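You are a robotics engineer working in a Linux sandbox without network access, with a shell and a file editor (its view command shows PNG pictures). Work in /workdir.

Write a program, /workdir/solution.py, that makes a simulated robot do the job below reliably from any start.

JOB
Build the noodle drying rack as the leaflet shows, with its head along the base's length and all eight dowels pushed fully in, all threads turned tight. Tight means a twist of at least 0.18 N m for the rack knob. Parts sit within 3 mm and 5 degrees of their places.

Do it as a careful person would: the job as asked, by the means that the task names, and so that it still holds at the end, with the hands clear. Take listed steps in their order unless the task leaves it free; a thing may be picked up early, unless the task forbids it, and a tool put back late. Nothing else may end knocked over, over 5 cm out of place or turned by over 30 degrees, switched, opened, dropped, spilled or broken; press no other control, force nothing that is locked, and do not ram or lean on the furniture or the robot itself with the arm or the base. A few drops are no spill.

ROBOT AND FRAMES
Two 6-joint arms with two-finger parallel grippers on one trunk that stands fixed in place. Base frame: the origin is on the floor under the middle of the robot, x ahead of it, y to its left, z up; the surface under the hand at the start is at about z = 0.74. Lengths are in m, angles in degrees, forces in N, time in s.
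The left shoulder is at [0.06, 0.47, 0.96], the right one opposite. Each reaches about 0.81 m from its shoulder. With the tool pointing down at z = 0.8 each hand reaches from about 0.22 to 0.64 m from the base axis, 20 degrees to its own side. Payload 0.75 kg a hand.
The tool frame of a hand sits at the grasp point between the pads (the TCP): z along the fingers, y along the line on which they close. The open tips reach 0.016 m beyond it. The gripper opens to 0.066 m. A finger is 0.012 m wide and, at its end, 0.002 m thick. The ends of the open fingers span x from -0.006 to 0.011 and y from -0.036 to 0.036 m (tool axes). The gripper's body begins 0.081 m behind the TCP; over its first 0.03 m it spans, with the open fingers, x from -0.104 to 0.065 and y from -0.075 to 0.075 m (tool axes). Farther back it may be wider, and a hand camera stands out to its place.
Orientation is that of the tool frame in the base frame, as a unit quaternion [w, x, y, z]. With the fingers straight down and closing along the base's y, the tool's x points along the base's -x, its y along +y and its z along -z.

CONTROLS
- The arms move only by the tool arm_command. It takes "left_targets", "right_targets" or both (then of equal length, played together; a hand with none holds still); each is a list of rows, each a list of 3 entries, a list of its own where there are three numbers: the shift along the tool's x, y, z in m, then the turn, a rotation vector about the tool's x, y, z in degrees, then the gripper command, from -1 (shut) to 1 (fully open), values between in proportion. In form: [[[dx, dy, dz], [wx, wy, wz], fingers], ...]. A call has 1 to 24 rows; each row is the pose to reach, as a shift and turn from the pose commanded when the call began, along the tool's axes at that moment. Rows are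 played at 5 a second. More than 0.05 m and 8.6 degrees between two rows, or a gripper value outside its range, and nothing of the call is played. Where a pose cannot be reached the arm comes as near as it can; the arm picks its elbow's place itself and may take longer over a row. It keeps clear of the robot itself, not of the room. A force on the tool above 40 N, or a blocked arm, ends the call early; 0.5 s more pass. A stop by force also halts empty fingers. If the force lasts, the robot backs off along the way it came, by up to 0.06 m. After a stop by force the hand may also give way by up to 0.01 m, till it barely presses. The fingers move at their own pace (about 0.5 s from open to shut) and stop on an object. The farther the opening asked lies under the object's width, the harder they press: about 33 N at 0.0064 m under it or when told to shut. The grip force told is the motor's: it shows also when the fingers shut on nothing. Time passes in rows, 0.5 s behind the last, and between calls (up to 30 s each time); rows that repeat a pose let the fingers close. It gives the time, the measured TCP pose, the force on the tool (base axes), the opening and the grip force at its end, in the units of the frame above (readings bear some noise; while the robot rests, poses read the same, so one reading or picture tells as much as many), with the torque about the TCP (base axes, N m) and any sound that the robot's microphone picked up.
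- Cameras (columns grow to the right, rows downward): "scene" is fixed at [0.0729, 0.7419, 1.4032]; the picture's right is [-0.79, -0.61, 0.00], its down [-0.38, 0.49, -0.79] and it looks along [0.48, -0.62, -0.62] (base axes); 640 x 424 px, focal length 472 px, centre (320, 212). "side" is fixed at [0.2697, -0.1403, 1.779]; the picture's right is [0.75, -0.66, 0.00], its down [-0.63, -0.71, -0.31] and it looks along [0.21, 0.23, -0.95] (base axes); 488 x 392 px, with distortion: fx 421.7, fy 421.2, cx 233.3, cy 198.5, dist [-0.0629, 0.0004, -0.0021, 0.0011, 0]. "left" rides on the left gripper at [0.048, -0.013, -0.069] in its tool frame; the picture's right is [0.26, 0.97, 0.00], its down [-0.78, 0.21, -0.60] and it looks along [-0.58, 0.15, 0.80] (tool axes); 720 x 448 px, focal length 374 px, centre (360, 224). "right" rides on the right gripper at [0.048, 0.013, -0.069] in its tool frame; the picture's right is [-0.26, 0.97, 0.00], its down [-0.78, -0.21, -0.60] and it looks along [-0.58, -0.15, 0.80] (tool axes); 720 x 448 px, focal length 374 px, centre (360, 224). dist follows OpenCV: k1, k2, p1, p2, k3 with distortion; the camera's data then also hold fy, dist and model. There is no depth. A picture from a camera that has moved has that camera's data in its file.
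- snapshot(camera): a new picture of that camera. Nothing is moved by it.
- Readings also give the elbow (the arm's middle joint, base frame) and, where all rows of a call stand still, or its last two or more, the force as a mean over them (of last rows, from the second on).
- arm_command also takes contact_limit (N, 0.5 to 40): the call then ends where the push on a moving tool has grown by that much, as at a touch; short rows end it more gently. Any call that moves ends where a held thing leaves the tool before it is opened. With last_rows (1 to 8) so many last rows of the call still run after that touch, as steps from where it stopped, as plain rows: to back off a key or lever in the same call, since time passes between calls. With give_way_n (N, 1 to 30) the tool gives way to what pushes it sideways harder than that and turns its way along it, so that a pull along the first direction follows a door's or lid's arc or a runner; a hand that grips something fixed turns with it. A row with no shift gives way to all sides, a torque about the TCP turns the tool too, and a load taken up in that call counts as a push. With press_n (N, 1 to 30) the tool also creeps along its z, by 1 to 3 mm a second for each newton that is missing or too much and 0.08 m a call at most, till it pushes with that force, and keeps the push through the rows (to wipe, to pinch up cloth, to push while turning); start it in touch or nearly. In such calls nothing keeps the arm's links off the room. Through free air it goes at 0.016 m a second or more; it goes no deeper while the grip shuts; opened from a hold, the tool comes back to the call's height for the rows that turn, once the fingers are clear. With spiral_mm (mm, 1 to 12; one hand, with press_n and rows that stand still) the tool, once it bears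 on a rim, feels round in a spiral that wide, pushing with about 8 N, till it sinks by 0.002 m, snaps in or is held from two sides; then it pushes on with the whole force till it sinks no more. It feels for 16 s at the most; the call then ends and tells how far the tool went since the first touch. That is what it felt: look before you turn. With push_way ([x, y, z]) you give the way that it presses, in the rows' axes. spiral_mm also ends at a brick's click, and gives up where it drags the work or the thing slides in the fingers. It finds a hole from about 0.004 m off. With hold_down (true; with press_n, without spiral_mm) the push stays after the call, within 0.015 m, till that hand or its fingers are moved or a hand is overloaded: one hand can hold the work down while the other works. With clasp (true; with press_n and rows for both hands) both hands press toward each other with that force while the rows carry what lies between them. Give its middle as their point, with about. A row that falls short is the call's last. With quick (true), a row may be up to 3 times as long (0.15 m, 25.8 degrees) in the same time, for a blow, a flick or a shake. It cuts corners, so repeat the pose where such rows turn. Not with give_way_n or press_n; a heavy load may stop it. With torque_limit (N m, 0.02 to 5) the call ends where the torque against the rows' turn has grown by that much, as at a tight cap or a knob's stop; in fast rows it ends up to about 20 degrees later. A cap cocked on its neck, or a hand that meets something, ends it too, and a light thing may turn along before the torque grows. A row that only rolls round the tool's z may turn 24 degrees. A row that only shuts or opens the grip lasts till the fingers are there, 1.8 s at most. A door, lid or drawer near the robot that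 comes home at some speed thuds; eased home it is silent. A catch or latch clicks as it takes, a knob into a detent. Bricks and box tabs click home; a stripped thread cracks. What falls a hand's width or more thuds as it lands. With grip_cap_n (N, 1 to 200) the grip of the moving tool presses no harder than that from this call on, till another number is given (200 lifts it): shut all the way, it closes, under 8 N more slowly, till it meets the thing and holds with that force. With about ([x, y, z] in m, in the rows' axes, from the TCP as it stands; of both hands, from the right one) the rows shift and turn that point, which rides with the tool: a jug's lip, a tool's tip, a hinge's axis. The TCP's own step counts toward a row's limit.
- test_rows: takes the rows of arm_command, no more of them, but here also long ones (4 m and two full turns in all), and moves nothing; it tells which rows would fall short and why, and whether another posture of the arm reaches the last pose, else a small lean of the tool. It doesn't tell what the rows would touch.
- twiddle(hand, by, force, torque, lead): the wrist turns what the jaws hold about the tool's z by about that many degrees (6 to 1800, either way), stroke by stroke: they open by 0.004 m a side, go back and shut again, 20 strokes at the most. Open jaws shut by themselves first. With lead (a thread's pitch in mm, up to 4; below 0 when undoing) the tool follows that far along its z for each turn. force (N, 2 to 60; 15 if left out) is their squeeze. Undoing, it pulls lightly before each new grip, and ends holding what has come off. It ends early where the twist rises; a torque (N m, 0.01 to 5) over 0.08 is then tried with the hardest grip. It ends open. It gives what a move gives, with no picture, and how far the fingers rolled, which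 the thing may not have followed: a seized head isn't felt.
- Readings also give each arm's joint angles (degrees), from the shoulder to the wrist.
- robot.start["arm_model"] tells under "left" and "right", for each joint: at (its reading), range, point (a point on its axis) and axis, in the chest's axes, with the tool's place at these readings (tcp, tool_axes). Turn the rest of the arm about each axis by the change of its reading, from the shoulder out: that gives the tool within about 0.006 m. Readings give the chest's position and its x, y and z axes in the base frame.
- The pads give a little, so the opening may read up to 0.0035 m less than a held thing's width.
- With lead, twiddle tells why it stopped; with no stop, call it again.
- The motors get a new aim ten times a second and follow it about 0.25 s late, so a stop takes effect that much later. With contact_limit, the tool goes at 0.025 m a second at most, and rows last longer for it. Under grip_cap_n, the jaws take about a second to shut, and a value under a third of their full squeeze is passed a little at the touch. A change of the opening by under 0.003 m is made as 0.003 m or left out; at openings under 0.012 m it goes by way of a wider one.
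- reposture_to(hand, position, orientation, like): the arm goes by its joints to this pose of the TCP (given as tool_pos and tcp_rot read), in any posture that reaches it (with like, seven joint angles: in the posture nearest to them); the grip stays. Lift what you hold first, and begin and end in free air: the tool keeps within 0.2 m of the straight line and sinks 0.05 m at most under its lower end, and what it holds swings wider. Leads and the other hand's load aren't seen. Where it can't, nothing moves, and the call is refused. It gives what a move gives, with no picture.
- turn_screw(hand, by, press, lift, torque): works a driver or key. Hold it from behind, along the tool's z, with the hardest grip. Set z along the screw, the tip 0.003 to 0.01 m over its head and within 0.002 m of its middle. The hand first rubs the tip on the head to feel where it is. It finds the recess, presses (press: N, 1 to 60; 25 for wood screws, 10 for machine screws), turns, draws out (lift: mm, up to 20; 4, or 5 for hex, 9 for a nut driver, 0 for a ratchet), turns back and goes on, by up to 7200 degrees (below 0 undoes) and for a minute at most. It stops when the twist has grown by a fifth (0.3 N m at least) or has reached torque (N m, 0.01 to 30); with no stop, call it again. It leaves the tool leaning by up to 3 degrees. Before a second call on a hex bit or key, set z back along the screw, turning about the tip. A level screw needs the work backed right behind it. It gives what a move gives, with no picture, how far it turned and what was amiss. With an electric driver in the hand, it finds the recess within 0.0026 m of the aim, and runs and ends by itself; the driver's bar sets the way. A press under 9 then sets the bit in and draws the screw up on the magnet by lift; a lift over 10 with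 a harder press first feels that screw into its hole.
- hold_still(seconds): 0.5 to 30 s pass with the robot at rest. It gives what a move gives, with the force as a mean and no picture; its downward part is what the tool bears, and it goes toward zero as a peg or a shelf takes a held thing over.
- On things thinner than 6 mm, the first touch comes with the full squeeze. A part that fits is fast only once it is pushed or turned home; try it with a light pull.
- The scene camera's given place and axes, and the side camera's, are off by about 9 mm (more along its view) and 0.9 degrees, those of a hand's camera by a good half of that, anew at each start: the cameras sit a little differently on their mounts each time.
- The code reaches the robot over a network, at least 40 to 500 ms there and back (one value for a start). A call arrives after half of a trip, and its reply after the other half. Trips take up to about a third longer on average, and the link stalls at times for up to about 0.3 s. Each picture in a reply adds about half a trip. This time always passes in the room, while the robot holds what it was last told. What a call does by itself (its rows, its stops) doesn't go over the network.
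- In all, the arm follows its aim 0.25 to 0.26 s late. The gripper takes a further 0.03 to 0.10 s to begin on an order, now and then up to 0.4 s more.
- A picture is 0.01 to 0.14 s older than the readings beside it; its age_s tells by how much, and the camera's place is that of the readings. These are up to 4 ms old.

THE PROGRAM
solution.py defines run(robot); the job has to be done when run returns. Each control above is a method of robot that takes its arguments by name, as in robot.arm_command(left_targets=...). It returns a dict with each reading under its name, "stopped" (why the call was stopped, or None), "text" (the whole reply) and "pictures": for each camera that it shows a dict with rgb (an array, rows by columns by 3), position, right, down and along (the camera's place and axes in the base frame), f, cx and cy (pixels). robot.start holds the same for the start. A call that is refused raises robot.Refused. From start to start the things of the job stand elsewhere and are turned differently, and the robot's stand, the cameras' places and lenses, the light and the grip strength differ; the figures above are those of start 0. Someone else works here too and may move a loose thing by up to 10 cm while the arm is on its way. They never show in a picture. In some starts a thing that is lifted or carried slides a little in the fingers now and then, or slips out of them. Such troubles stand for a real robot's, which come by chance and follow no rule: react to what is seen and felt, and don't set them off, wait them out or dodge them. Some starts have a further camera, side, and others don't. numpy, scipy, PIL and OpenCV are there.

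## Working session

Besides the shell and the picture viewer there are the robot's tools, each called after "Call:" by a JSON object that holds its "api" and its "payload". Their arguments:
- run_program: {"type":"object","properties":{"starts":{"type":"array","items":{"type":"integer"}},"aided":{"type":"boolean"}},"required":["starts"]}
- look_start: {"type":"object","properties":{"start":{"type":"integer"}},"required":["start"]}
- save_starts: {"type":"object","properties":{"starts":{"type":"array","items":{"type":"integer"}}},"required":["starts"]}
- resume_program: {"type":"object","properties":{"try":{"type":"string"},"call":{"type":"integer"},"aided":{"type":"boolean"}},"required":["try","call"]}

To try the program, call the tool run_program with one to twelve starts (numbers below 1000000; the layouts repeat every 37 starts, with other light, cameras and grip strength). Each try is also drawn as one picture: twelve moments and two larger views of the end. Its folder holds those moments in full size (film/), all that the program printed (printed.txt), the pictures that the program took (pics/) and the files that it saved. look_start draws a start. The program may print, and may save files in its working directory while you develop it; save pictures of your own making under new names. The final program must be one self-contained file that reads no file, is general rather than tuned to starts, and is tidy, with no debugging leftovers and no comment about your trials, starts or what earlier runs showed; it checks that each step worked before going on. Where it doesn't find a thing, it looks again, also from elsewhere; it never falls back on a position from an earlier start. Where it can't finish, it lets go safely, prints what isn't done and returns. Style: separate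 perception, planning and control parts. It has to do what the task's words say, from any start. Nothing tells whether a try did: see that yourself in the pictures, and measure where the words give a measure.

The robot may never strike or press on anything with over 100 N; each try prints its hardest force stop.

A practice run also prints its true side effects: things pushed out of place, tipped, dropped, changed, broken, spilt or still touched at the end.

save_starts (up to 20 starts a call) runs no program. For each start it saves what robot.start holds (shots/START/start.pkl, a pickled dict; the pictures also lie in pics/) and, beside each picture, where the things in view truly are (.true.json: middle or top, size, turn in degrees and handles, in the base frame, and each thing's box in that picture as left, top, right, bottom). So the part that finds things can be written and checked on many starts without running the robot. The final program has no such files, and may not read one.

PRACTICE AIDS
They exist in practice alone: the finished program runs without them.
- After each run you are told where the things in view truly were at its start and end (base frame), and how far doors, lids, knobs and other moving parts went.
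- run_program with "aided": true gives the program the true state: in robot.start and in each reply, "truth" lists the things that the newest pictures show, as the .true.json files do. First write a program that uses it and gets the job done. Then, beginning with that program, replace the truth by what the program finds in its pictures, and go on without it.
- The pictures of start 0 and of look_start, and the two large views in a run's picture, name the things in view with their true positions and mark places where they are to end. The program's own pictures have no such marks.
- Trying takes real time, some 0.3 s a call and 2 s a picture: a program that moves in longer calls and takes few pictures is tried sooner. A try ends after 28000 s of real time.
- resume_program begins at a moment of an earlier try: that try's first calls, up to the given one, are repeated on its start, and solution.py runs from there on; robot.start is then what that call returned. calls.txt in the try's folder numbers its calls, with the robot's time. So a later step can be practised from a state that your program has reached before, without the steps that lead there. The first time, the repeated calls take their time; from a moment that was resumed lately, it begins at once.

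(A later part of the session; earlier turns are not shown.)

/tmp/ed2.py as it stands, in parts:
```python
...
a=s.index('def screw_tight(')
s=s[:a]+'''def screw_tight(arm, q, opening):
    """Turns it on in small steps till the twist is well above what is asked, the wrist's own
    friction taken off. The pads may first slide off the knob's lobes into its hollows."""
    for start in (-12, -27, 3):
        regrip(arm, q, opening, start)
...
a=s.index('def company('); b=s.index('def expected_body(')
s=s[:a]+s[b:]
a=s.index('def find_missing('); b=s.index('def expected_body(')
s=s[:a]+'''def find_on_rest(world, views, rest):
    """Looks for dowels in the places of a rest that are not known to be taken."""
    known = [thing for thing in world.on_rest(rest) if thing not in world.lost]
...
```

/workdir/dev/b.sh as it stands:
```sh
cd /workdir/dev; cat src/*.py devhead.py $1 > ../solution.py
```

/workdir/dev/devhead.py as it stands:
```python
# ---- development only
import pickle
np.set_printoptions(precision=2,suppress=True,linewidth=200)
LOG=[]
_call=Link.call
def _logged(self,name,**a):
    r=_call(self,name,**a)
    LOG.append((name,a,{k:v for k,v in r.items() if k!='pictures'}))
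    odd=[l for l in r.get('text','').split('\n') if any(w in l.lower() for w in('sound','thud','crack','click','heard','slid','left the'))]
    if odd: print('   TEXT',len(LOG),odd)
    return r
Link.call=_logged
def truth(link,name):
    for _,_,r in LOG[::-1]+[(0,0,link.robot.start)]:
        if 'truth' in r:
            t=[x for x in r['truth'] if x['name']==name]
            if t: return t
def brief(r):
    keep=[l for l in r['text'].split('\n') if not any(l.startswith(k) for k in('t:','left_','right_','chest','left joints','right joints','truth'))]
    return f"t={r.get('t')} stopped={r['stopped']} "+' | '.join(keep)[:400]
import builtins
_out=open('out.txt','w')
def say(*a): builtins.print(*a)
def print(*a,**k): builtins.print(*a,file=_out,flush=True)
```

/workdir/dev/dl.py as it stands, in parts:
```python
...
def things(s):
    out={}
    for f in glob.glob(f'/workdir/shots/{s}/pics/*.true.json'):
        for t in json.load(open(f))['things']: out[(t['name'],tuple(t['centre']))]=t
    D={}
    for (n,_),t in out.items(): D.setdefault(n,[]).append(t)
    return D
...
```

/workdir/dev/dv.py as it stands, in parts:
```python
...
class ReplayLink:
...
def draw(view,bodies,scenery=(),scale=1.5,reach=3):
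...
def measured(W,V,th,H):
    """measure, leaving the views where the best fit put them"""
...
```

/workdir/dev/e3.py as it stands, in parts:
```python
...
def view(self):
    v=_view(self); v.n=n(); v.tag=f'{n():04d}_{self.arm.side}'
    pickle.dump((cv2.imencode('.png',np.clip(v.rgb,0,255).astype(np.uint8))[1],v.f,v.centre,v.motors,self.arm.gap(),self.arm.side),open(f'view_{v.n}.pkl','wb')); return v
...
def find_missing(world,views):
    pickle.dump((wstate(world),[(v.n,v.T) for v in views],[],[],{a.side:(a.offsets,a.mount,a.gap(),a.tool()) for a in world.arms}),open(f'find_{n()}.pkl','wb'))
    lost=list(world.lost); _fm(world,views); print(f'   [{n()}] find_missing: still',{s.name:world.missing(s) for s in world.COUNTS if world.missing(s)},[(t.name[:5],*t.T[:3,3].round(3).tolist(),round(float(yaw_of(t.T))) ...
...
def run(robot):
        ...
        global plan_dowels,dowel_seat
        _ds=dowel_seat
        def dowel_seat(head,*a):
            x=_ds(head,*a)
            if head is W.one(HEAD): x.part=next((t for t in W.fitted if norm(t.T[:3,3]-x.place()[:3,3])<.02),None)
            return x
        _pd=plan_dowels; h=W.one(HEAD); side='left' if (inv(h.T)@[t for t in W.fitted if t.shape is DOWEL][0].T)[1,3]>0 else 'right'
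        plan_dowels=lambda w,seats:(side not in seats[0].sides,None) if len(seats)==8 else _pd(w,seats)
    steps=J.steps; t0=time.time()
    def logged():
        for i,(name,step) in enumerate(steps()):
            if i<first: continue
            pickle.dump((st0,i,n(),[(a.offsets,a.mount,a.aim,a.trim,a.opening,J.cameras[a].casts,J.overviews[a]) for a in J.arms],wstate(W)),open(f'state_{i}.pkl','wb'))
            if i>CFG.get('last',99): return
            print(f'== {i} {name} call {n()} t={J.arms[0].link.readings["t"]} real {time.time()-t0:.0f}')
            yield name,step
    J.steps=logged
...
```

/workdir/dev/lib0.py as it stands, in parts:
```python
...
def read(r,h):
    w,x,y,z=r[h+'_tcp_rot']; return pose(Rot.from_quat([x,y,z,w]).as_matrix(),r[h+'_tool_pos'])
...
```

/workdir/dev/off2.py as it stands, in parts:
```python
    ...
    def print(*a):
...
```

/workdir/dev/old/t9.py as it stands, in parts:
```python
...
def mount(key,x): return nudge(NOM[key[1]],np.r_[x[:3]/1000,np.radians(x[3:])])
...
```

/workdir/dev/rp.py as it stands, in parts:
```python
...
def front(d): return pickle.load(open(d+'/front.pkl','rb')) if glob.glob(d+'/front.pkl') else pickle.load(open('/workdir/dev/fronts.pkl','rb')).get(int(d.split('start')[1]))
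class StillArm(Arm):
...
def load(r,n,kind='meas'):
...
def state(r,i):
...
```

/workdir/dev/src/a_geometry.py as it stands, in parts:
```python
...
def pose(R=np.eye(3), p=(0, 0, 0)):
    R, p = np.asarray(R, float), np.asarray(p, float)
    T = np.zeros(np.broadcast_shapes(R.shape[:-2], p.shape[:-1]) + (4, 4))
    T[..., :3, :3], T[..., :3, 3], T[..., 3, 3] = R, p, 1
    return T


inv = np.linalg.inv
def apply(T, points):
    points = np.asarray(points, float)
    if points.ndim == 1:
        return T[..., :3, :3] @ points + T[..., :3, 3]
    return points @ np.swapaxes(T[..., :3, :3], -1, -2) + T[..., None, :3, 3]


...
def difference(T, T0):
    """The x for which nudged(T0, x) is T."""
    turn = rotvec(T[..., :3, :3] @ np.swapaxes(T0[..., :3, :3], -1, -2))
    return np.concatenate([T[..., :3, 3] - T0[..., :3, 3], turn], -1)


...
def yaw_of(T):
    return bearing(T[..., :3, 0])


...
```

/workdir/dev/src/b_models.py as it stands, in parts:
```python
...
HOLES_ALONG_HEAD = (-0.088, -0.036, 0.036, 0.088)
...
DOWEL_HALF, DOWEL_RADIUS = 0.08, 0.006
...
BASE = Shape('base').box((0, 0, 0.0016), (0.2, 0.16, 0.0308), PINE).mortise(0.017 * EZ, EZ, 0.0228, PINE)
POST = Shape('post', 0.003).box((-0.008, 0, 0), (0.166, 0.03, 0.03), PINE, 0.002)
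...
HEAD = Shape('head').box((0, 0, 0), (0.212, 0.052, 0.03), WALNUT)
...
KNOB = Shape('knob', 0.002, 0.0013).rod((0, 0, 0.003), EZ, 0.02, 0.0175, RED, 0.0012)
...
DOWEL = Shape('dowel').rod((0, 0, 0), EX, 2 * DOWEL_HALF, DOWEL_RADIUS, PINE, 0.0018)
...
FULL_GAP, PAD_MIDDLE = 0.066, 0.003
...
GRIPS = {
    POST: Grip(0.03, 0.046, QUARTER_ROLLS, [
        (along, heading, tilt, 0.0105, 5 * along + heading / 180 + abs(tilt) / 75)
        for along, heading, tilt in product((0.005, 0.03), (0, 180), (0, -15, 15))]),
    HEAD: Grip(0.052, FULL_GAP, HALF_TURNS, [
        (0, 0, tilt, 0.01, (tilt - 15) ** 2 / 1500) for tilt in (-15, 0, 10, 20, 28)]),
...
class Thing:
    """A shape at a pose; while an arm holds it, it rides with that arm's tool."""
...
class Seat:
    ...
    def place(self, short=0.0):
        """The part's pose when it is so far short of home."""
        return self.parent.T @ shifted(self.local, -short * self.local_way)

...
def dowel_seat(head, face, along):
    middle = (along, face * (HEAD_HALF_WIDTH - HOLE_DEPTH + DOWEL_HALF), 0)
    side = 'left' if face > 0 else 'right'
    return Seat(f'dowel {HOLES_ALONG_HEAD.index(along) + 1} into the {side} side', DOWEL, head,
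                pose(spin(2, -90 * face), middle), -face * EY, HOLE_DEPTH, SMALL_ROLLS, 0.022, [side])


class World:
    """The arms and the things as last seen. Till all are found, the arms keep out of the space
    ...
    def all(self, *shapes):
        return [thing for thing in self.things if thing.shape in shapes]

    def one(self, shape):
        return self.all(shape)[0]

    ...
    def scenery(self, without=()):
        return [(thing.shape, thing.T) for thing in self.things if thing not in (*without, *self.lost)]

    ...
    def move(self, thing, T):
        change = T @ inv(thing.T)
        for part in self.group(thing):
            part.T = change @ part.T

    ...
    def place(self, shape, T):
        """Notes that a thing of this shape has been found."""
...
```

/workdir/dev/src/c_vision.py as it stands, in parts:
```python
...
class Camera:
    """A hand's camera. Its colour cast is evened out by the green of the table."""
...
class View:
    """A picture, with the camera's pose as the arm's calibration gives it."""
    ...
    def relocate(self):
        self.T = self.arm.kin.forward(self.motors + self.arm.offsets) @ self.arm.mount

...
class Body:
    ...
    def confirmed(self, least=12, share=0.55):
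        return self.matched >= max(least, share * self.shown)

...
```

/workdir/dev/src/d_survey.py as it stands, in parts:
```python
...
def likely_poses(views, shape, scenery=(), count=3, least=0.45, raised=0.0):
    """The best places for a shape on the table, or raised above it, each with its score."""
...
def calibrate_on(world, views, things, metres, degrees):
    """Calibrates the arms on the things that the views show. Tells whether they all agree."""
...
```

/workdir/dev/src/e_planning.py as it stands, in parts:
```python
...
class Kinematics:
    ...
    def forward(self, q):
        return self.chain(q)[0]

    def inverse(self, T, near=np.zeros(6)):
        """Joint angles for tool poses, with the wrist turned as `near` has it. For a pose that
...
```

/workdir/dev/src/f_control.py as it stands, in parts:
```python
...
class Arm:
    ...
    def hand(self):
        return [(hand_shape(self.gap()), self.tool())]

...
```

```bash
cd /workdir/dev; grep -n "def plan_backing" -A32 src/e_planning.py; grep -n "def plan_close_view" -A48 src/e_planning.py; grep -n "^class Seat" -A75 src/*.py | cut -d- -f3- | cut -c1-170; cat ../runs/054_start119/pics/507_right.json; cat dv.py
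```

```text
468:def plan_backing(world, arm, seat):
469-    """The backing pose that suits the arm best."""
470-    poses = shifted(backing_poses(seat), 0.004 * seat.way)
471-    clearance, q = Clearance(arm, world, BACKING_OPENING), arm.kin.inverse(poses)
472-    cost = rate(arm, np.array([poses, backed(poses, 0.04)]), clearance, -0.002, 0.003, q).sum(0) + BACKING_COSTS
473-    if cost.min() == np.inf:
474-        raise NoPlan(f'the {arm.side} hand cannot hold the head against the push')
475-    return backing_poses(seat)[cost.argmin()]
476-
477-
478-def station_costs(world, stations):
479-    """How hard it is for the arms to build the rest of the rack with the base at each pose."""
480-    head = Thing(HEAD, stations @ POST_ON_BASE @ HEAD_ON_POST)
481-    cost = 1.5 * np.min([twisting_cost(arm, head.T, 0.008) for arm in world.arms], 0)
482-    for part in world.loose(HEAD):
483-        cost += np.min([(hold_costs(arm, GRIPS[HEAD], head.T[:, None] @ HALF_TURNS, 0.06 * EZ).min(1)
484-                         + np.minimum(pick_costs(arm, part, world).min(0), 3)).min(1) for arm in world.arms], 0)
485-    for (face, arm), along in product(zip((1, -1), world.arms), HOLES_ALONG_HEAD[::3]):
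486-        seat = dowel_seat(head, face, along)
487-        tools = np.array([seat.place(), seat.place(seat.hover + 0.03)]) @ GRIPS[DOWEL].holds[0]
488-        backing = rate(world.other(arm), backing_poses(seat)) + 2 * BACKING_COSTS
489-        cost += 0.3 * rate(arm, tools).sum(0) + 0.5 * backing.min(1)
490-    return cost
491-
492-
493-def finished_rack(base):
494-    head = Thing(HEAD, base @ POST_ON_BASE @ HEAD_ON_POST)
495-    return [Thing(BASE, base), Thing(POST, base @ POST_ON_BASE), head] + [
496-        Thing(DOWEL, dowel_seat(head, face, along).place()) for face, along in product((1, -1), HOLES_ALONG_HEAD)]
497-
498-
499-def slides(start, goal):
500-    """Ways for a thing over the table: it turns all along, late or early."""
233:def plan_close_view(arm, world, centre, subjects, across, distance=0.18):
234-    """A posture from which the hand's camera sees much of the subjects around a point, looking as
235-    squarely as it can across the given directions. The first subject should stand out from what
236-    is behind it, which it does not before the leaflet's drawings or before its own kind of wood."""
237-    poses = view_poses(arm, centre, *grid(np.arange(-135, 136, 15), (15, 25, 35, 50, 65, 80),
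238-                                          distance * np.array([1, 1.25, 1.6]), (22,), (-20, 0, 20)))
239-    cameras, q = poses @ arm.mount, arm.kin.inverse(poses)
240-    sights = centre - cameras[:, :3, 3]
241-    along = (unit(sights) @ np.transpose(across)) ** 2
242-    cost = (rate(arm, poses) + 3 * along.sum(1) + 5 * (along > 0.88).any(1) + 2 * norm(sights) / distance
243-            + 1.5 * norm((q - arm.joints()) * SWEEP_PER_DEGREE))
244-    clearance, fingers, marks = Clearance(arm, world, FULL_GAP), hand_shape(FULL_GAP), []
245-    far = [thing for thing in world.things if norm(thing.T[:3, 3] - centre) > 0.25 and thing.shape is not LEAFLET]
246-    for subject in subjects:
247-        points = apply(subject.T, subject.shape.edges[:, :3])
248-        points = points[norm(points - centre) < 0.1]
249-        marks.append((points[::1 + len(points) // 30], world.scenery([subject, *far]) + world.other(arm).hand(),
250-                      (OTHER, subject.shape.material) if subject is subjects[0] else ()))
251-    rated = [(np.inf, 0)]
252-    for i in np.argsort(cost)[:np.isfinite(cost).sum()]:
253-        if cost[i] > min(rated)[0] - 1 and len(rated) > 5:
254-            break
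255-        free, eye = clearance(q[i])[0], cameras[i, :3, 3]
256-        if free > 0.015:
257-            total = cost[i] + max(0.04 - free, 0) / 0.025
258-            for points, scene, confusing in marks:
259-                local = apply(inv(cameras[i]), points)
260-                reached, met = cast(scene + [(fingers, poses[i])], eye, unit(points - eye))
261-                shown = (np.abs(local[:, :2]) < local[:, 2:] * (0.9, 0.56)).all(1) & (reached > norm(points - eye))
262-                total += 7 * (1 - shown.mean()) ** 2
263-                total += 4 * (np.isin(met, confusing) | ~shown).mean() if confusing else 0
264-            rated.append((total, i))
265-    for _, i in sorted(rated[1:])[:5]:
266-        with suppress(NoPlan):
267-            plan_route(arm, clearance, q[i])
268-            return q[i]
269-    raise NoPlan(f'the {arm.side} hand finds no place to look from')
270-
271-
272-STAND_OFF, LIFT = 0.08, 0.06 * EZ
273-Grasp = namedtuple('Grasp', 'cost arm thing grip turn hold')
274-
275-
276-def misgivings(world, arm, tools):
277-    """A cost for grasps that the present step has tried more than once."""
278-    count = sum((np.abs(tools - T) < (0.12, 0.12, 0.12, 0.012)).all((-1, -2)) for by, T in world.tried if by is arm)
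279-    return 3 * np.maximum(count - 1, 0)
280-
281-
src/b_models.py:238:class Seat:
    """Where a part belongs on its parent. In the parent's frame: the part's pose, and the way it
    goes in. `depth` is how far it goes in; `alike` are the turns that fit just as well;
    `sides` are the arms that may fit it."""

    def __init__(self, name, shape, parent, local, way, depth, alike, stand_off, sides=('left', 'right')):
        self.name, self.shape, self.parent, self.local, self.local_way = name, shape, parent, local, way
        self.depth, self.alike, self.hover, self.sides = depth, alike, depth + stand_off, sides
        self.part, self.misses = None, 0

    @property
    def way(self):
        return self.parent.T[:3, :3] @ self.local_way

    def place(self, short=0.0):
        """The part's pose when it is so far short of home."""
        return self.parent.T @ shifted(self.local, -short * self.local_way)

    def aim(self, short):
        """The same, set a little aside after each miss, and each time in another direction."""
        aside = rot(137.5 * self.misses * self.local_way) @ np.roll(self.local_way, 1)
        return shifted(self.place(short), self.parent.T[:3, :3] @ aside * 0.0013 * (self.misses > 1))

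    def leading_end(self, short=0.0):
        """Where the end of the part that goes in first is then."""
        length = (self.shape.corners() @ self.local[:3, :3].T @ self.local_way).max()
        return self.place(short - length)[:3, 3]

    def offset(self, T):
        """How far a pose is short of home, and how far off the way in."""
        d = self.place()[:3, 3] - T[:3, 3]
        return d @ self.way, norm(d - (d @ self.way) * self.way)


def post_seat(base):
    return Seat('the post into the base', POST, base, POST_ON_BASE, -EZ, 0.026, QUARTER_ROLLS, 0.02)


def head_seat(post):
    return Seat('the head onto the post', HEAD, post, HEAD_ON_POST, -EX, 0.029, HALF_TURNS, 0.03)


def knob_seat(head):
    return Seat('the knob onto the stud', KNOB, head, KNOB_ON_HEAD, -EZ, 0.007, ALL_TURNS, 0.015)


def dowel_seat(head, face, along):
    middle = (along, face * (HEAD_HALF_WIDTH - HOLE_DEPTH + DOWEL_HALF), 0)
    side = 'left' if face > 0 else 'right'
    return Seat(f'dowel {HOLES_ALONG_HEAD.index(along) + 1} into the {side} side', DOWEL, head,
                pose(spin(2, -90 * face), middle), -face * EY, HOLE_DEPTH, SMALL_ROLLS, 0.022, [side])


class World:
    """The arms and the things as last seen. Till all are found, the arms keep out of the space
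    where they may be."""
    COUNTS = {BASE: 1, LEAFLET: 1, REST: 2, HEAD: 1, POST: 1, KNOB: 1, DOWEL: 8}
    LOW_THINGS, LEAFLET_ZONE = ((0.2, -1, 0), (1, 1, 0.8)), ((0.6, -0.4, 0), (1, 0.4, 1.02))

    def __init__(self, arms):
        self.arms, self.things, self.fitted, self.lost = arms, [], [], []
        self.front, self.tried = None, []

    def missing(self, shape):
        return self.COUNTS[shape] - sum(thing not in self.lost for thing in self.all(shape))

    def keep_out(self):
        return [self.LOW_THINGS] * any(map(self.missing, self.COUNTS)) + [self.LEAFLET_ZONE] * self.missing(LEAFLET)

    def other(self, arm):
        return self.arms[1 - self.arms.index(arm)]

    def all(self, *shapes):
        return [thing for thing in self.things if thing.shape in shapes]

    def one(self, shape):
{"position": [0.2346, -0.1995, 1.0201], "right": [-0.9523, 0.2802, 0.1201], "down": [0.1883, 0.2304, 0.9547], "along": [0.2399, 0.9318, -0.2722], "f": 374.3, "cx": 360.0, "cy": 224.0, "age_s": 0.081}from dl import *
from mont import mont
class ReplayLink:
    def __init__(s,st): s.robot=FakeRobot(st); s.readings=st; s.pic=None
    def call(s,name,camera): return {'pictures':{camera:s.pic}}
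def load022(s):
    LOG,pics,moves,st=pickle.load(open(f'/workdir/runs/022_start{s}/log.pkl','rb'))
    link=ReplayLink(st); A={h:Arm(link,h) for h in('left','right')}; C={c:Camera(A[c]) for c in A}; V=[]
    for tag,c,p,r in pics:
        if c not in A: continue
        link.pic=p; link.readings=r; v=C[c].view(); v.tag=tag; v.name=c; V.append(v)
    return A,V,C
def true_things(s):
    D=things(s); out=[]
    for n,sh,off in(('rack base',BASE,90),('rack post',POST,180),('rack head',HEAD,90),('rack knob',KNOB,0),('dowel',DOWEL,0),('dowel rest',REST,0),('leaflet',LEAFLET,90)):
        for t in D.get(n,[]):
            T=level(*t['centre'],t['yaw']+off)
            if sh is LEAFLET: T=T@pose(p=(-.096,0,-.133))
            out.append(Thing(sh,T))
    return out
def draw(view,bodies,scenery=(),scale=1.5,reach=3):
    im=cv2.resize(np.clip(view.rgb,0,255).astype(np.uint8)[:,:,::-1],None,fx=scale,fy=scale,interpolation=cv2.INTER_CUBIC)
    scene=[(b.shape,b.T) for b in bodies]+list(scenery)
    for b in bodies:
        P,N,mode,*k=visible_edges(view,b.shape,b.T,scene)
        if not len(P): continue
        uv=view.project(P); off,sure=find_edges(view,uv,N,mode,*k,reach)
        for p,o,su,m in zip(uv,off,sure,mode):
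            c=(255,0,0) if su<.23 else (0,0,255) if abs(o)>1.5 else [(0,255,0),(0,255,255),(255,255,0)][m]
            cv2.circle(im,tuple(((p+0.5)*scale*16-8).astype(int)),18,c,-1,cv2.LINE_AA,4)
    return im

def measured(W,V,th,H):
    """measure, leaving the views where the best fit put them"""
    g=measure.__globals__; f=g['fit']; keep={}
    class Spy(Body):
        made=[]
        def __init__(s,shape,*a): Body0.__init__(s,shape,*a); Spy.made.append(s)
    def spy(views,bodies,*a,**k):
        Spy.made=[]; g['Body']=Spy
        try: out=f(views,bodies,*a,**k)
        finally: g['Body']=Body0
        keep[id(out[0])]=[b.T for b in Spy.made]; return out
    Body0=g['Body']; g['fit']=spy
    try: B=measure(W,V,th,H)
    finally: g['fit']=f
    for v,T in zip(V,keep[id(B[0])]): v.T=T
    return B
```

```bash
cd /workdir/dev; cat dl.py | head -30; cat > t80.py <<'E'
from rp import *
import json
np.set_printoptions(precision=2,suppress=True,linewidth=200)
def camT(j): 
    T=np.eye(4); R=np.array([j['right'],j['down'],j['along']]).T; u,_,v=np.linalg.svd(R); T[:3,:3]=u@v; T[:3,3]=j['position']; return T
d5='/workdir/runs/055_start119'; d4='/workdir/runs/054_start119'
W=state('55:119',11); A={a.side:a for a in W.arms}
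casts={a.side:np.median(x[5],0) for a,x in zip(W.arms,pickle.load(open(d5+'/state_11.pkl','rb'))[3])}
given={}
for side in A:
    js=sorted(glob.glob(f'{d5}/pics/*_{side}.json'))[1]
    vs=[pickle.load(open(f,'rb')) for f in sorted(glob.glob(d5+'/view_*.pkl'),key=lambda f:int(f.split('_')[-1][:-4]))]
    m=[v for v in vs if v[5]==side][0][3]
    given[side]=inv(A[side].kin.forward(m))@camT(json.load(open(js)))
def pic(name,gap):
    side=name.split('_')[1]; a=A[side]; j=json.load(open(f'{d4}/pics/{name}.json'))
    a.q=a.kin.inverse(camT(j)@inv(given[side])); a.g=gap
    v=View(a,dict(rgb=cv2.imread(f'{d4}/pics/{name}.png')[:,:,::-1].astype(float),f=j['f'],cx=j['cx'],cy=j['cy']),casts[side]); v.n=name; return v
head=W.one(HEAD)
if __name__=='__main__':
    print({s:g[:3,3]*1000 for s,g in given.items()},casts,[(a.offsets) for a in W.arms])
    for t in W.things: print(t.name,t.T[:3,3]*1000,round(float(yaw_of(t.T)),1),t in W.fitted)
E
python t80.py
```

```text
import pickle,json,glob,time,sys
for _f in sorted(glob.glob('/workdir/dev/src/*.py')): exec(compile(open(_f).read(),_f,'exec'))
np.set_printoptions(precision=3,suppress=True,linewidth=200)
def start(s): return pickle.load(open(f'/workdir/shots/{s}/start.pkl','rb'))
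def things(s):
    out={}
    for f in glob.glob(f'/workdir/shots/{s}/pics/*.true.json'):
        for t in json.load(open(f))['things']: out[(t['name'],tuple(t['centre']))]=t
    D={}
    for (n,_),t in out.items(): D.setdefault(n,[]).append(t)
    return D
class FakeRobot:
    class Refused(Exception): pass
    def __init__(s,st): s.start=st
def plot(W,extra=(),name='m'):
    S=900; top=np.full((700,1300,3),255,np.uint8); side=np.full((600,1300,3),255,np.uint8)
    def ball(c,r,col):
        cv2.circle(top,(int(650-c[1]*S),int(700-c[0]*S)),max(1,int(r*S)),col,1); cv2.circle(side,(int(650-c[1]*S),int(590-(c[2]-.74)*S)),max(1,int(r*S)),col,1)
    for t in W.things:
        for lo,hi in t.shape.boxes:
            P=apply(t.T,np.where(SIGNS>0,hi,lo))
            for im,Q in((top,np.c_[650-P[:,1]*S,700-P[:,0]*S]),(side,np.c_[650-P[:,1]*S,590-(P[:,2]-.74)*S])): cv2.polylines(im,[cv2.convexHull(Q.astype(np.int32))],True,(0,120,0) if t.shape is not LEAFLET else (200,200,200),1)
    for (a,q),col in zip([(a,a.joints()) for a in W.arms]+list(extra),[(255,0,0),(0,0,255),(0,160,255),(200,0,200)]):
        for c,r in zip(*a.kin.balls(q,hand_balls(a.gap(),a.side))): ball(c,r,col)
    cv2.imwrite(f'/workdir/v/{name}.jpg',cv2.resize(np.vstack([top,side]),None,fx=.7,fy=.7,interpolation=cv2.INTER_AREA))
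{'left': array([ 47.82, -13.82, -69.03]), 'right': array([ 47.01,  13.63, -69.07])} {'left': array([ 0.01,  0.  , -0.  ]), 'right': array([0.01, 0.  , 0.01])} [array([ 0.49, -0.05,  0.15, -0.73, -1.41, -3.03]), array([-0.39, -0.15, -0.12,  0.37,  0.94,  1.9 ])]
base [349.76 -48.92 757.1 ] -6.4 True
leaflet [656. -88. 740.] 4.0 False
dowel rest [636.87 272.95 750.06] 73.4 False
dowel rest [ 530.59 -327.06  751.  ] 74.0 False
head [349.5  -48.79 955.1 ] -6.4 True
post [349.62 -48.85 865.1 ] 153.4 True
knob [349.46 -48.77 983.1 ] -6.4 True
dowel [271.32  43.7  954.94] -96.4 True
dowel [446.25  24.32 955.18] -96.4 True
dowel [394.54  29.88 955.11] -96.4 True
dowel [322.99  37.91 955.01] -96.4 True
dowel [ 586.7  -343.08  764.  ] 73.9 False
dowel [ 549.94 -332.55  764.  ] 74.1 False
dowel [ 513.18 -321.99  764.  ] 74.1 False
dowel [ 474.78 -310.87  764.  ] 74.1 False
```

```bash
cd /workdir/dev; cat > t81.py <<'E'
from t80 import *
def setup():
    W.things=[t for t in W.things if t.shape is not DOWEL]; W.fitted=[t for t in W.fitted if t.shape is not DOWEL]
    D=pose(p=(0.001,-0.004,0))
    for t in W.fitted: t.T=D@t.T
    for al in HOLES_ALONG_HEAD:
        t=Thing(DOWEL,dowel_seat(head,-1,al).place()); W.things.append(t); W.fitted.append(t)
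    seat=dowel_seat(head,1,HOLES_ALONG_HEAD[0]); d=Thing(DOWEL,np.eye(4)); d.holder=A['left']; d.local=inv(GRIPS[DOWEL].holds[0]); W.things.append(d)
    return seat,d
seat,d=setup(); H0=head.T.copy()
rounds=[('503_left','505_right','507_right'),('510_left','512_right','514_right'),('535_left','537_right','540_right'),('542_left','544_right','546_right'),('558_left','560_right','562_right'),('580_left','582_right','584_right'),('586_left','588_right','590_right')]
if __name__=='__main__':
  print(seat.place()[:3,3],GRIPS[DOWEL].holds[0]); ims=[]
  for l,r,b in rounds:
    V=[pic(l,.0107),pic(r,.066)]; V0=[v.T.copy() for v in V]
    B=measured(W,V,[head,d],A['left'].hand())
    print(l,*[f'{x.matched}/{x.shown} x{sum(x.crosswise)}/{len(x.crosswise)}' for x in B],'head',difference(B[0].T,H0)*[1e3,1e3,1e3,1,1,1],'giver',difference(V[1].T,V0[1])*[1e3,1e3,1e3,1,1,1])
    row=[draw(v,B,W.scenery([head,d])+A['left'].hand(),scale=1) for v in V]
    W.move(d,B[1].T); W.move(head,B[0].T)
    tip=apply(inv(head.T),apply(d.T,np.array([[DOWEL_HALF,0,0],[-DOWEL_HALF,0,0]])))*1000
    print('   dowel ends in head',tip.ravel(),'local',(d.local[:3,3]*1000),'sd',np.sqrt(np.diag(B[1].covariance))[:3]*1000)
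    v=pic(b,.066); x,=measured(W,[v],[head],A['left'].hand()); print('   backer',x.matched,x.shown,x.confirmed(),difference(x.T,head.T)*[1e3,1e3,1e3,1,1,1])
    row.append(draw(v,[x],W.scenery([head])+A['left'].hand(),scale=1)); ims.append(np.hstack(row))
  cv2.imwrite('/tmp/r119.jpg',np.vstack([ims[0],ims[1],ims[3]]))
E
python t81.py
```

```text
[0.27 0.04 0.95] [[-0.82  0.    0.57  0.01]
 [ 0.    1.    0.    0.  ]
 [-0.57  0.   -0.82  0.01]
 [ 0.    0.    0.    1.  ]]
503_left 148/163 x36/39 27/73 x11/13 head [-1.66  0.28  1.11  0.06 -0.02 -0.1 ] giver [ 0.39 -0.22  2.82  0.02 -0.05  0.02]
   dowel ends in head [-86.83  46.23  -6.68 -86.76 204.43  17.21] local [ 7.55 -0.3   4.45] sd [0.74 1.54 1.34]
   backer 59 98 True [ 0.96  0.07 -2.44 -0.06 -0.07 -0.19]
510_left 153/164 x37/39 82/85 x14/15 head [ 0.43  0.59  0.73  0.06  0.09 -0.25] giver [ 2.76 -0.17  2.73  0.21 -0.   -0.13]
   dowel ends in head [-87.02  49.44  -0.12 -88.18 209.43   1.29] local [10.77  0.22 10.43] sd [0.38 1.33 0.94]
   backer 54 121 False [-1.25  0.15 -2.13 -0.15 -0.19 -0.11]
535_left 155/165 x38/40 87/89 x15/16 head [-0.19  0.52  0.96  0.05 -0.   -0.15] giver [ 2.08 -0.13  2.43  0.12 -0.06 -0.13]
   dowel ends in head [-86.39  48.82   4.66 -86.65 208.56  -4.4 ] local [11.23  0.43 11.33] sd [0.33 1.32 0.91]
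   backer 61 115 False [-0.42  0.3  -2.11 -0.03 -0.09 -0.04]
542_left 90/97 x30/32 68/77 x13/18 head [-0.56 -0.05  0.87  0.07  0.08 -0.16] giver [ 1.98 -0.63  2.45  0.06 -0.18 -0.1 ]
   dowel ends in head [-87.32  49.03  -0.63 -87.48 209.03   0.09] local [10.86  0.5  11.56] sd [0.42 1.57 1.16]
   backer 65 111 True [-0.16  0.85 -2.15 -0.07 -0.16 -0.04]
558_left 155/162 x37/39 87/90 x17/18 head [-0.62  0.07  0.87  0.02  0.   -0.25] giver [ 1.73 -0.48  2.52  0.09 -0.04 -0.15]
   dowel ends in head [-86.57  46.82   5.35 -87.93 206.51  -4.6 ] local [11.3   0.55 12.31] sd [0.31 1.42 1.06]
   backer 66 115 True [-0.19  0.7  -2.19 -0.09 -0.07 -0.04]
580_left 137/142 x26/26 64/83 x13/14 head [-0.95 -0.16  0.98  0.08 -0.18 -0.43] giver [ 0.78 -0.68  2.59  0.04 -0.14 -0.11]
   dowel ends in head [-87.68  48.03   2.71 -87.44 207.81  -5.6 ] local [11.08  0.62 13.06] sd [0.37 1.4  1.24]
   backer 65 116 True [ 0.12  0.82 -2.4  -0.12  0.12 -0.13]
586_left 139/141 x25/25 70/89 x12/14 head [-1.04 -0.27  0.96  0.07 -0.15 -0.39] giver [ 0.76 -0.6   2.48  0.01 -0.13 -0.09]
   dowel ends in head [-85.77  48.71  -1.04 -86.25 208.71  -1.28] local [ 9.73  0.74 13.34] sd [0.42 1.34 1.24]
   backer 60 116 False [-0.27  1.83 -2.12 -0.06  0.09 -0.12]
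```

View /tmp/r119.jpg

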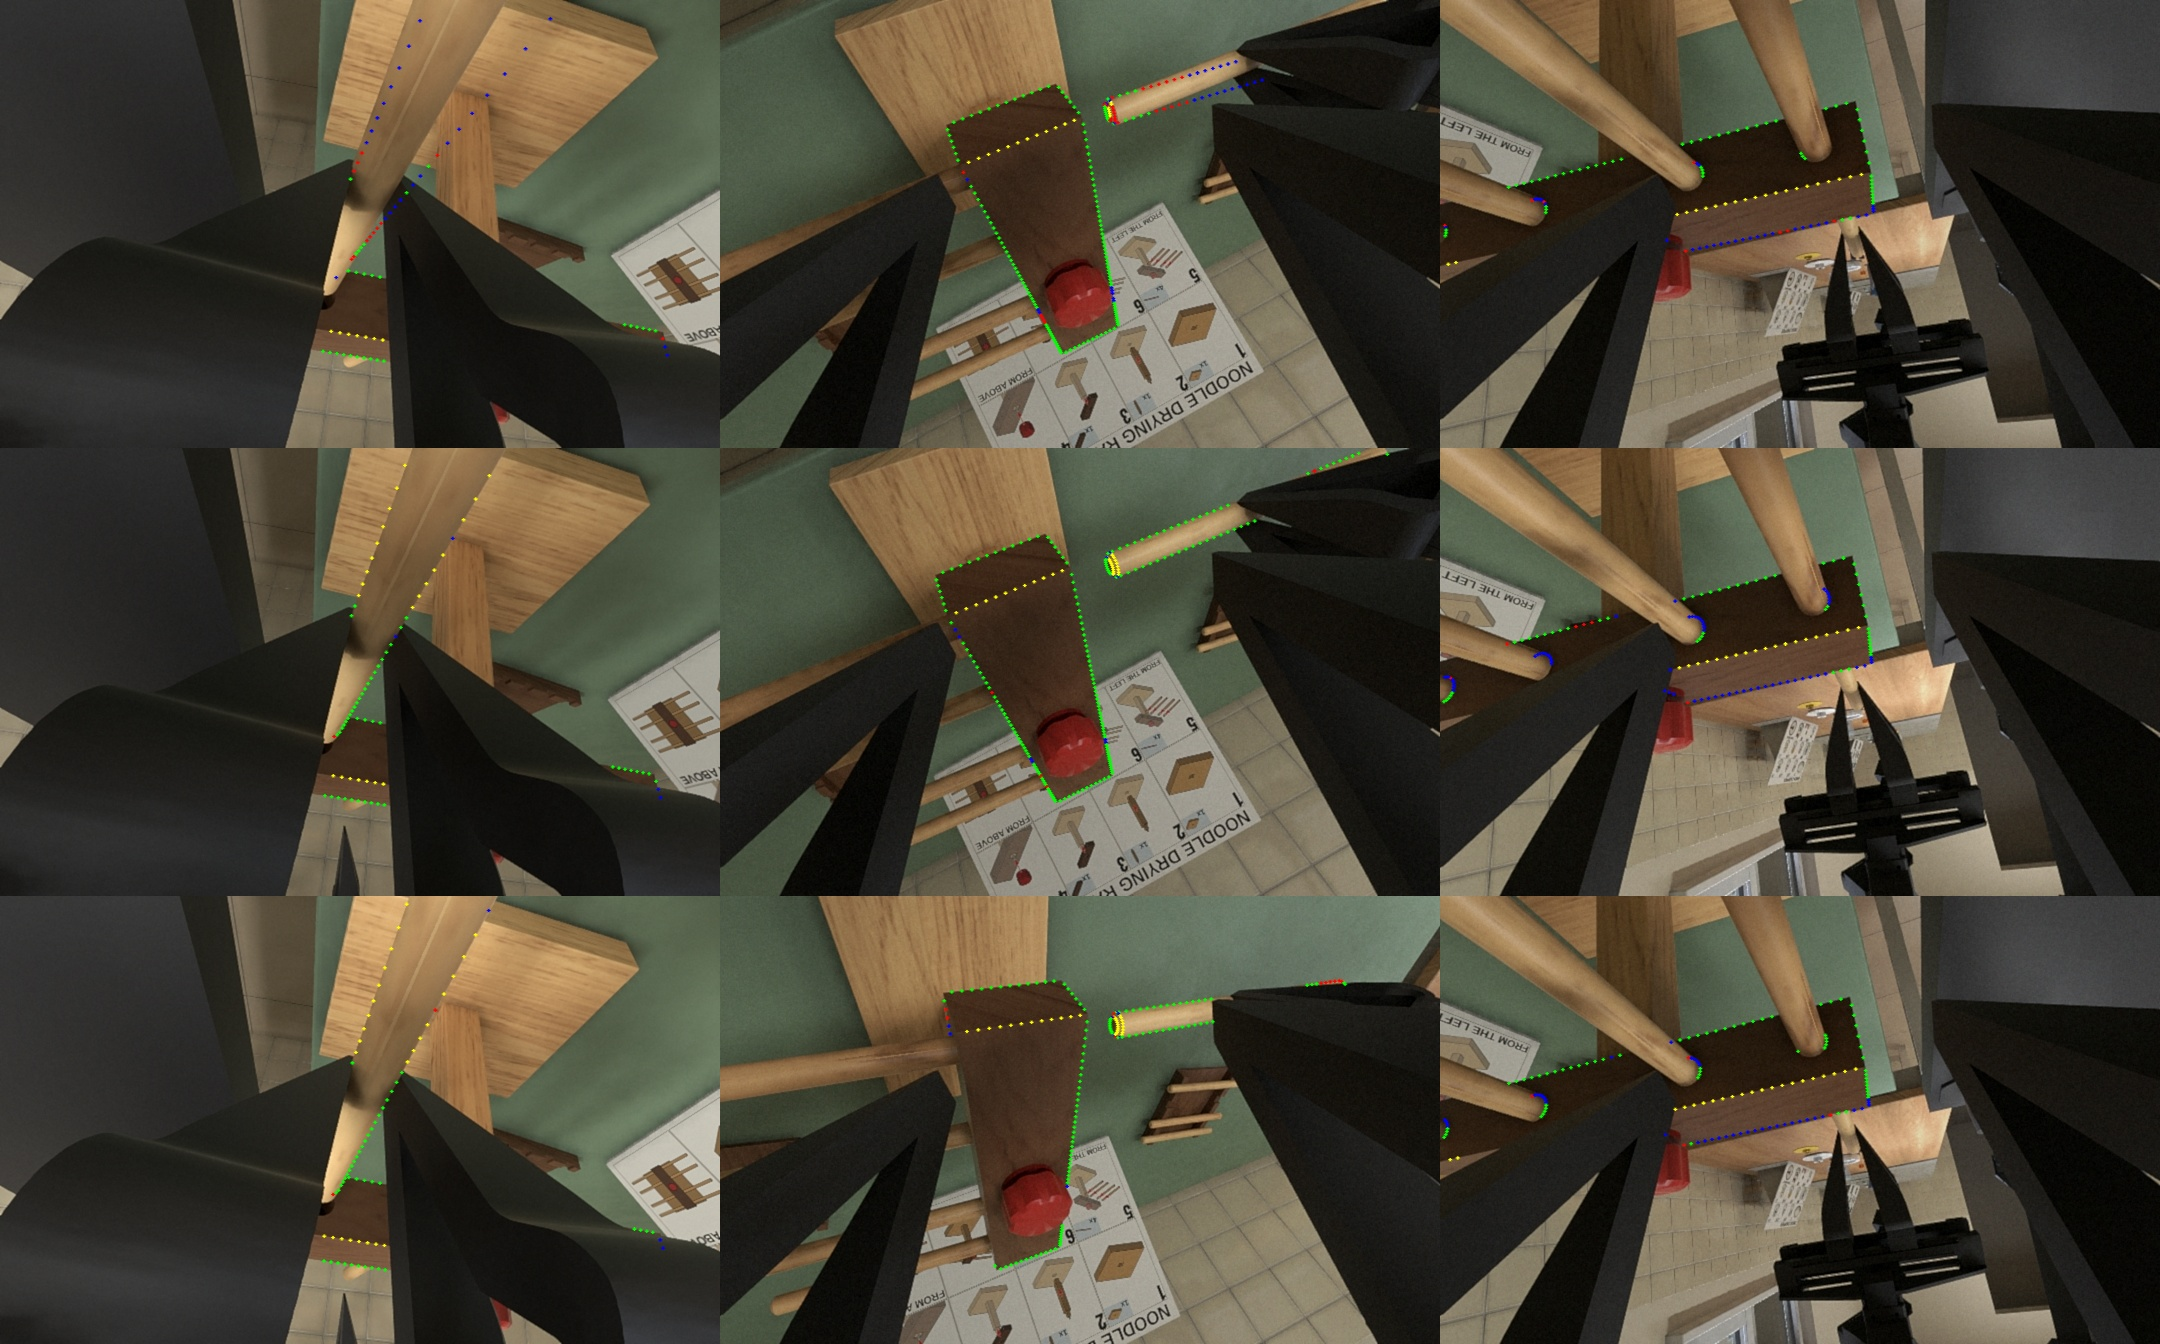

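```bash
cd /workdir/dev; grep -n "GRIPS = " -B22 -A14 src/e_planning.py src/b_models.py | cut -d- -f3- | cut -c1-160; grep -n "def plan_turn" -A14 src/e_planning.py; python - <<'E'
exec(open('t81.py').read().split("if __name__")[0])
for h in GRIPS[DOWEL].holds: print(inv(h)[:3,3]*1000, inv(h)[:3,0])
for l,r,b in rounds[1:]:
    V=[pic(l,.0107),pic(r,.066)]
    B=measured(W,V,[head,d],A['left'].hand()); W.move(d,B[1].T); W.move(head,B[0].T); print(d.local[:3,3]*1000,np.degrees(np.arctan2(d.local[2,0],-d.local[0,0])),d.local[1,0])
E
for f in 007_left 043_right 075_left; do cat ../runs/054_start119/pics/$f.json | cut -c1-120; echo; cat ../runs/055_start119/pics/$f.json | cut -c1-120; echo; done
```

```text
            radius = 0.001 + 0.09 * back
            balls += [(*centre, radius) for centre in corners + inward * radius]
    return np.array(balls)


class Grip:
    """How a part may be gripped: its width between the pads, the opening for the approach and the
    turns that leave it the same. Each hold is given by the place along the part, the hand's
    heading and tilt, how far the tips reach past the part's axis, and a cost."""

    def __init__(self, width, opening, alike, holds):
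        along, heading, tilt, past, self.costs = np.transpose(holds)
        R = hand_axes(heading, tilt)
        pads = (PAD_MIDDLE, 0, 0.016) - np.outer(past, EZ)
        self.holds = pose(R, np.outer(along, EX) - (R @ pads[..., None])[..., 0])
        self.width, self.opening, self.alike = width, opening, alike


def both_ways(rolls):
    return (HALF_TURNS[:, None] @ rolls).reshape(-1, 4, 4)


src/b_models.py:198:GRIPS = {
    POST: Grip(0.03, 0.046, QUARTER_ROLLS, [
        (along, heading, tilt, 0.0105, 5 * along + heading / 180 + abs(tilt) / 75)
        for along, heading, tilt in product((0.005, 0.03), (0, 180), (0, -15, 15))]),
    HEAD: Grip(0.052, FULL_GAP, HALF_TURNS, [
        (0, 0, tilt, 0.01, (tilt - 15) ** 2 / 1500) for tilt in (-15, 0, 10, 20, 28)]),
    KNOB: Grip(0.035, 0.052, ALL_TURNS, [(0, 0, tilt, 0.007, tilt ** 2 / 3000) for tilt in (0, 15, 30, 38)]),
    DOWEL: Grip(0.012, 0.028, both_ways(SMALL_ROLLS), [
        (0.008, 0, 35, 0.0105, 0), (0.008, 0, 27, 0.0105, 0.5), (0.008, 0, 25, 0.0025, 1.5)])}
ROUGH_HOLDS = {POST: product((-0.07, -0.035, 0.005, 0.06), (0, 180), (0, 25, 45), [0.008]),
               HEAD: product((-0.088, -0.065, -0.04, 0.04), [0], (0, 25, 45, 55), [0.004]),
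               KNOB: product([0], [0], (45, 55), [0.007]),
               DOWEL: product((-0.072, -0.04, 0.008), [0], (0, 25, 45, 55), [0.0035])}
src/b_models.py:211:ROUGH_GRIPS = {shape: Grip(grip.width, grip.opening, grip.alike, [(*hold, 0) for hold in ROUGH_HOLDS[shape]])
               for shape, grip in GRIPS.items()}
ROUGH_GRIPS[DOWEL].opening, ROUGH_GRIPS[DOWEL].alike = 0.02, both_ways(turns(0, (0, -20, 20, -40, 40)))
POST_AS_HANDLE = Grip(0.03, 0.056, QUARTER_ROLLS, [(-0.045, 0, -26, 0.0105, 0), (-0.03, 0, -18, 0.0105, 2)])


class Thing:
    """A shape at a pose; while an arm holds it, it rides with that arm's tool."""

    def __init__(self, shape, T):
        self.shape, self.name = shape, shape.name
        self.holder, self.local = None, T

    @property
    def T(self):
353:def plan_turn(world, thing, seat):
354-    """The turn in its seat that suits the arm best for a thing as it is held."""
355-    arm, tools = thing.holder, seat.place() @ seat.alike @ inv(thing.local)
356-    clearance = Clearance(arm, world, GRIPS[thing.shape].opening, False, True)
357-    cost = rate(arm, np.array([tools, backed(tools, 0.05), shifted(tools, -seat.hover * seat.way)]),
358-                clearance, 0.0, 0.006, arm.kin.inverse(tools)).sum(0)
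359-    if thing.shape is DOWEL:
360-        cost += (np.abs(tools[:, 2, 1]) / 0.3) ** 2
361-    if cost.min() == np.inf or arm.side not in seat.sides:
362-        raise NoPlan(f'the {thing.name} cannot be fitted as it is held')
363-    return seat.alike[cost.argmin()]
364-
365-
366-def gaps(shape, poses, things):
367-    """How far a shape at each pose (rows) stays from each thing (columns)."""
[9.55 0.   0.91] [-0.82  0.    0.57]
[10.13  0.    1.87] [-0.89  0.    0.45]
[10.25  0.   10.12] [-0.91  0.    0.42]
[ 9.02 -0.67  5.68] 30.84822297319651 0.012212974373359662
[11.15  0.27 10.83] 22.189012026512298 0.008166117570924631
[11.04  0.46 11.23] 22.691680777083622 0.009569593150097222
[11.51  0.57 12.43] 18.539995468608712 0.00854641690645694
[11.13  0.63 13.09] 15.28313068134041 -0.001026898216512785
[ 9.74  0.73 13.35] 14.867990457070444 -0.005381074364390154
{"position": [0.3238, 0.102, 1.0475], "right": [0.4294, 0.9021, -0.0438], "down": [0.6259, -0.2623, 0.7344], "along": [0

{"position": [0.3227, 0.1021, 1.0485], "right": [0.4279, 0.9025, -0.0495], "down": [0.6268, -0.2568, 0.7356], "along": [

{"position": [0.4183, -0.3522, 0.9732], "right": [-0.9497, 0.0589, -0.3075], "down": [-0.2606, 0.3962, 0.8805], "along":


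{"position": [0.2717, 0.3092, 0.8617], "right": [0.8504, 0.5261, -0.0105], "down": [0.4336, -0.6893, 0.5804], "along": [

cat: ../runs/055_start119/pics/043_right.json: No such file or directory
cat: ../runs/055_start119/pics/075_left.json: No such file or directory
```

```bash
cd /workdir/dev; cat > t82.py <<'E'
from t80 import *
import os
st0=pickle.load(open(d5+'/state_0.pkl','rb'))[0]
old={s:(a.offsets.copy(),a.mount.copy()) for s,a in A.items()}; W5=W
link=ReplayLink(st0); A={h:StillArm(link,h) for h in('left','right')}; C={h:Camera(A[h]) for h in A}; W=World(list(A.values()))
def shot(name,gap=.066):
    side=name.split('_')[1]; a=A[side]; j=json.load(open(f'{d4}/pics/{name}.json'))
    a.q=a.kin.inverse(camT(j)@inv(given[side])); a.g=gap
    link.pic=dict(rgb=cv2.imread(f'{d4}/pics/{name}.png')[:,:,::-1].astype(float),f=j['f'],cx=j['cx'],cy=j['cy']); return C[side].view()
names=[os.path.basename(f)[:-4] for f in sorted(glob.glob(d4+'/pics/*.png'))][4:25]; print(names)
V=[shot(n) for n in names]
central=V[1:7]+V[11:17]; views=V[7:11]+V[17:21]+central
rough=[f for v in central for f in likely_poses([v],BASE,count=1)]
base=Thing(BASE,sorted(rough,key=lambda f:-f[0])[0][1])
calibrate_on(W,central,[base],0.02,3); print(calibrate_on(W,central,[base],0.003,0.5))
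for v in views: v.relocate()
W.place(BASE,base.T); W.fitted.append(W.one(BASE)); find_missing(W,views); calibrate_on(W,views,W.all(BASE,HEAD,POST),0.002,0.3)
for s,a in A.items(): print(s,a.offsets,old[s][0],difference(a.mount,old[s][1])*[1e3,1e3,1e3,1,1,1])
# state for resuming with the dowel in the left hand
ws=[]; D=pose(p=(0.0,-0.0037,0.0005)); h=Thing(HEAD,D@W5.one(HEAD).T); k=0
for t in W5.things:
    if t.shape in(BASE,POST,HEAD,KNOB): k+=1; ws.append((t.name,D@t.T,D@t.T,None,1+W5.fitted.index(t),False))
    elif t.shape is not DOWEL: ws.append((t.name,t.T,t.T,None,0,False))
for al in HOLES_ALONG_HEAD: T=dowel_seat(h,-1,al).place(); k+=1; ws.append(('dowel',T,T,None,k,False))
for t in W.all(DOWEL):
    if t.T[1,3]>0:
        held=abs(t.T[0,3]-.616)<.015; L=inv(GRIPS[DOWEL].holds[2]) if held else t.T
        ws.append(('dowel',L,L,'left' if held else None,0,False))
arms=[]
for s,n in(('left','499_left'),('right','490_right')):
    shot(n); a=A[s]; arms.append([a.offsets,a.mount,a.q,np.zeros(6),0 if s=='left' else FULL_GAP,C[s].casts,[]])
os.makedirs('/workdir/dev/r_start119',exist_ok=True)
pickle.dump((st0,11,451,arms,ws),open('/workdir/dev/r_start119/state_11.pkl','wb')); pickle.dump(W5.front,open('/workdir/dev/r_start119/front.pkl','wb'))
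print([(w[0],w[3],w[4]) for w in ws])
E
python t82.py
sed -i 's/^    steps=J.steps; t0=time.time()/    if CFG.get("anchor"):\n        for a in J.arms: a.anchor()\n    steps=J.steps; t0=time.time()/' e3.py; grep -n anchor e3.py | cut -c1-80
echo "dict(resume='/workdir/dev/r_start119/state_11.pkl',last=11,anchor=1)" > cfg.txt; sh b.sh e3.py
```

```text
['007_left', '010_left', '012_left', '016_left', '020_left', '022_left', '025_left', '028_left', '031_left', '035_left', '039_left', '043_right', '045_right', '048_right', '051_right', '055_right', '059_right', '062_right', '064_right', '067_right', '069_right']
True
left [ 0.48 -0.08  0.19 -0.68 -1.41 -3.03] [ 0.49 -0.05  0.15 -0.73 -1.41 -3.03] [ 0.01 -0.88  0.42 -0.06 -0.01  0.01]
right [-0.51 -0.21 -0.02  0.35  0.92  1.86] [-0.39 -0.15 -0.12  0.37  0.94  1.9 ] [-0.78  0.83 -0.02  0.07 -0.11 -0.01]
[('base', None, 1), ('leaflet', None, 0), ('dowel rest', None, 0), ('dowel rest', None, 0), ('head', None, 2), ('post', None, 3), ('knob', None, 4), ('dowel', None, 5), ('dowel', None, 6), ('dowel', None, 7), ('dowel', None, 8), ('dowel', None, 0), ('dowel', None, 0), ('dowel', 'left', 0), ('dowel', None, 0)]
43:            arm.link.call('arm_command',**{arm.side+'_targets':rows}); arm.ai
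129:    if CFG.get("anchor"):
130:        for a in J.arms: a.anchor()
```

Call:
{"api": "resume_program", "payload": {"try": "054_start119", "call": 451, "aided": true}}

```text
start 119: the program ran to its end; ended at 1015 s after 33 calls; force stops 0; side effects: none; picture: runs/056_start119/film.png
truly, at the start (base frame, m): rack base middle [0.504, -0.038, 0.757], turned 50.0 degrees; rack post middle [0.294, 0.274, 0.755], turned 103.0 degrees; rack head middle [0.352, -0.376, 0.755], turned -14.0 degrees; dowel middle [0.579, 0.291, 0.764], turned -106.0 degrees; dowel middle [0.616, 0.281, 0.764], turned -106.0 degrees; dowel middle [0.652, 0.27, 0.764], turned -106.0 degrees; dowel middle [0.689, 0.26, 0.764], turned -106.0 degrees; dowel middle [0.475, -0.309, 0.764], turned -105.0 degrees; dowel middle [0.513, -0.32, 0.764], turned -105.0 degrees; dowel middle [0.55, -0.33, 0.764], turned -105.0 degrees; dowel middle [0.586, -0.34, 0.764], turned -105.0 degrees; rack knob middle [0.326, -0.202, 0.753], turned 63.0 degrees; dowel rest middle [0.53, -0.325, 0.751], turned -105.0 degrees; leaflet middle [0.753, -0.079, 0.873], turned -88.0 degrees
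truly, at the end (base frame, m): rack base middle [0.35, -0.052, 0.757], turned 84.0 degrees; rack post middle [0.35, -0.052, 0.865], turned -6.0 degrees; rack head middle [0.35, -0.052, 0.955], turned -96.0 degrees; dowel middle [0.579, 0.291, 0.764], turned -106.0 degrees; dowel middle [0.272, 0.04, 0.953], turned -97.0 degrees; dowel middle [0.652, 0.27, 0.764], turned -106.0 degrees; dowel middle [0.689, 0.26, 0.764], turned -106.0 degrees; dowel middle [0.255, -0.126, 0.953], turned -95.0 degrees; dowel middle [0.307, -0.131, 0.953], turned -95.0 degrees; dowel middle [0.378, -0.138, 0.953], turned -96.0 degrees; dowel middle [0.429, -0.143, 0.953], turned -96.0 degrees; rack knob middle [0.35, -0.052, 0.983], turned 55.0 degrees
calls 484 real 73 The rack is built. |
```

```bash
cd /workdir/dev; cp old/final_052.py ../solution.py; cmp ../solution.py old/final_052.py && echo restored; cut -c1-230 ../runs/056_start119/out.txt
```

```text
restored
== 11 dowel 1 into the left side call 453 t=954.4 real 0
   [457] measure head 150/160x37/38 d=[0.8 0.1 0.3] 0.3deg dowel 79/83x14/15 d=[-0.2 -1.4 -1. ] 0.4deg relerr [ 1.6  0.9 -1.3]
   [453-457] present [42.11  3.43]
   [459] measure head 89/119x55/62 d=[-0.3  0.7 -0.6] 0.2deg
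   [468-469] advance want 18 got [19.49  1.25]
   [478] press 20.9 | 3:1.4 6:3.7 6:7.8 6:12.8 6:17.1 6:18.6 9:19.0 12:18.9 12:18.7 | drift [2.9 2.1 1.5]
   [484] measure head 197/206x114/118 d=[ 0.5 -0.5 -0.9] 0.5deg
   [481-484] check_dowel True 0.0
The rack is built.
```

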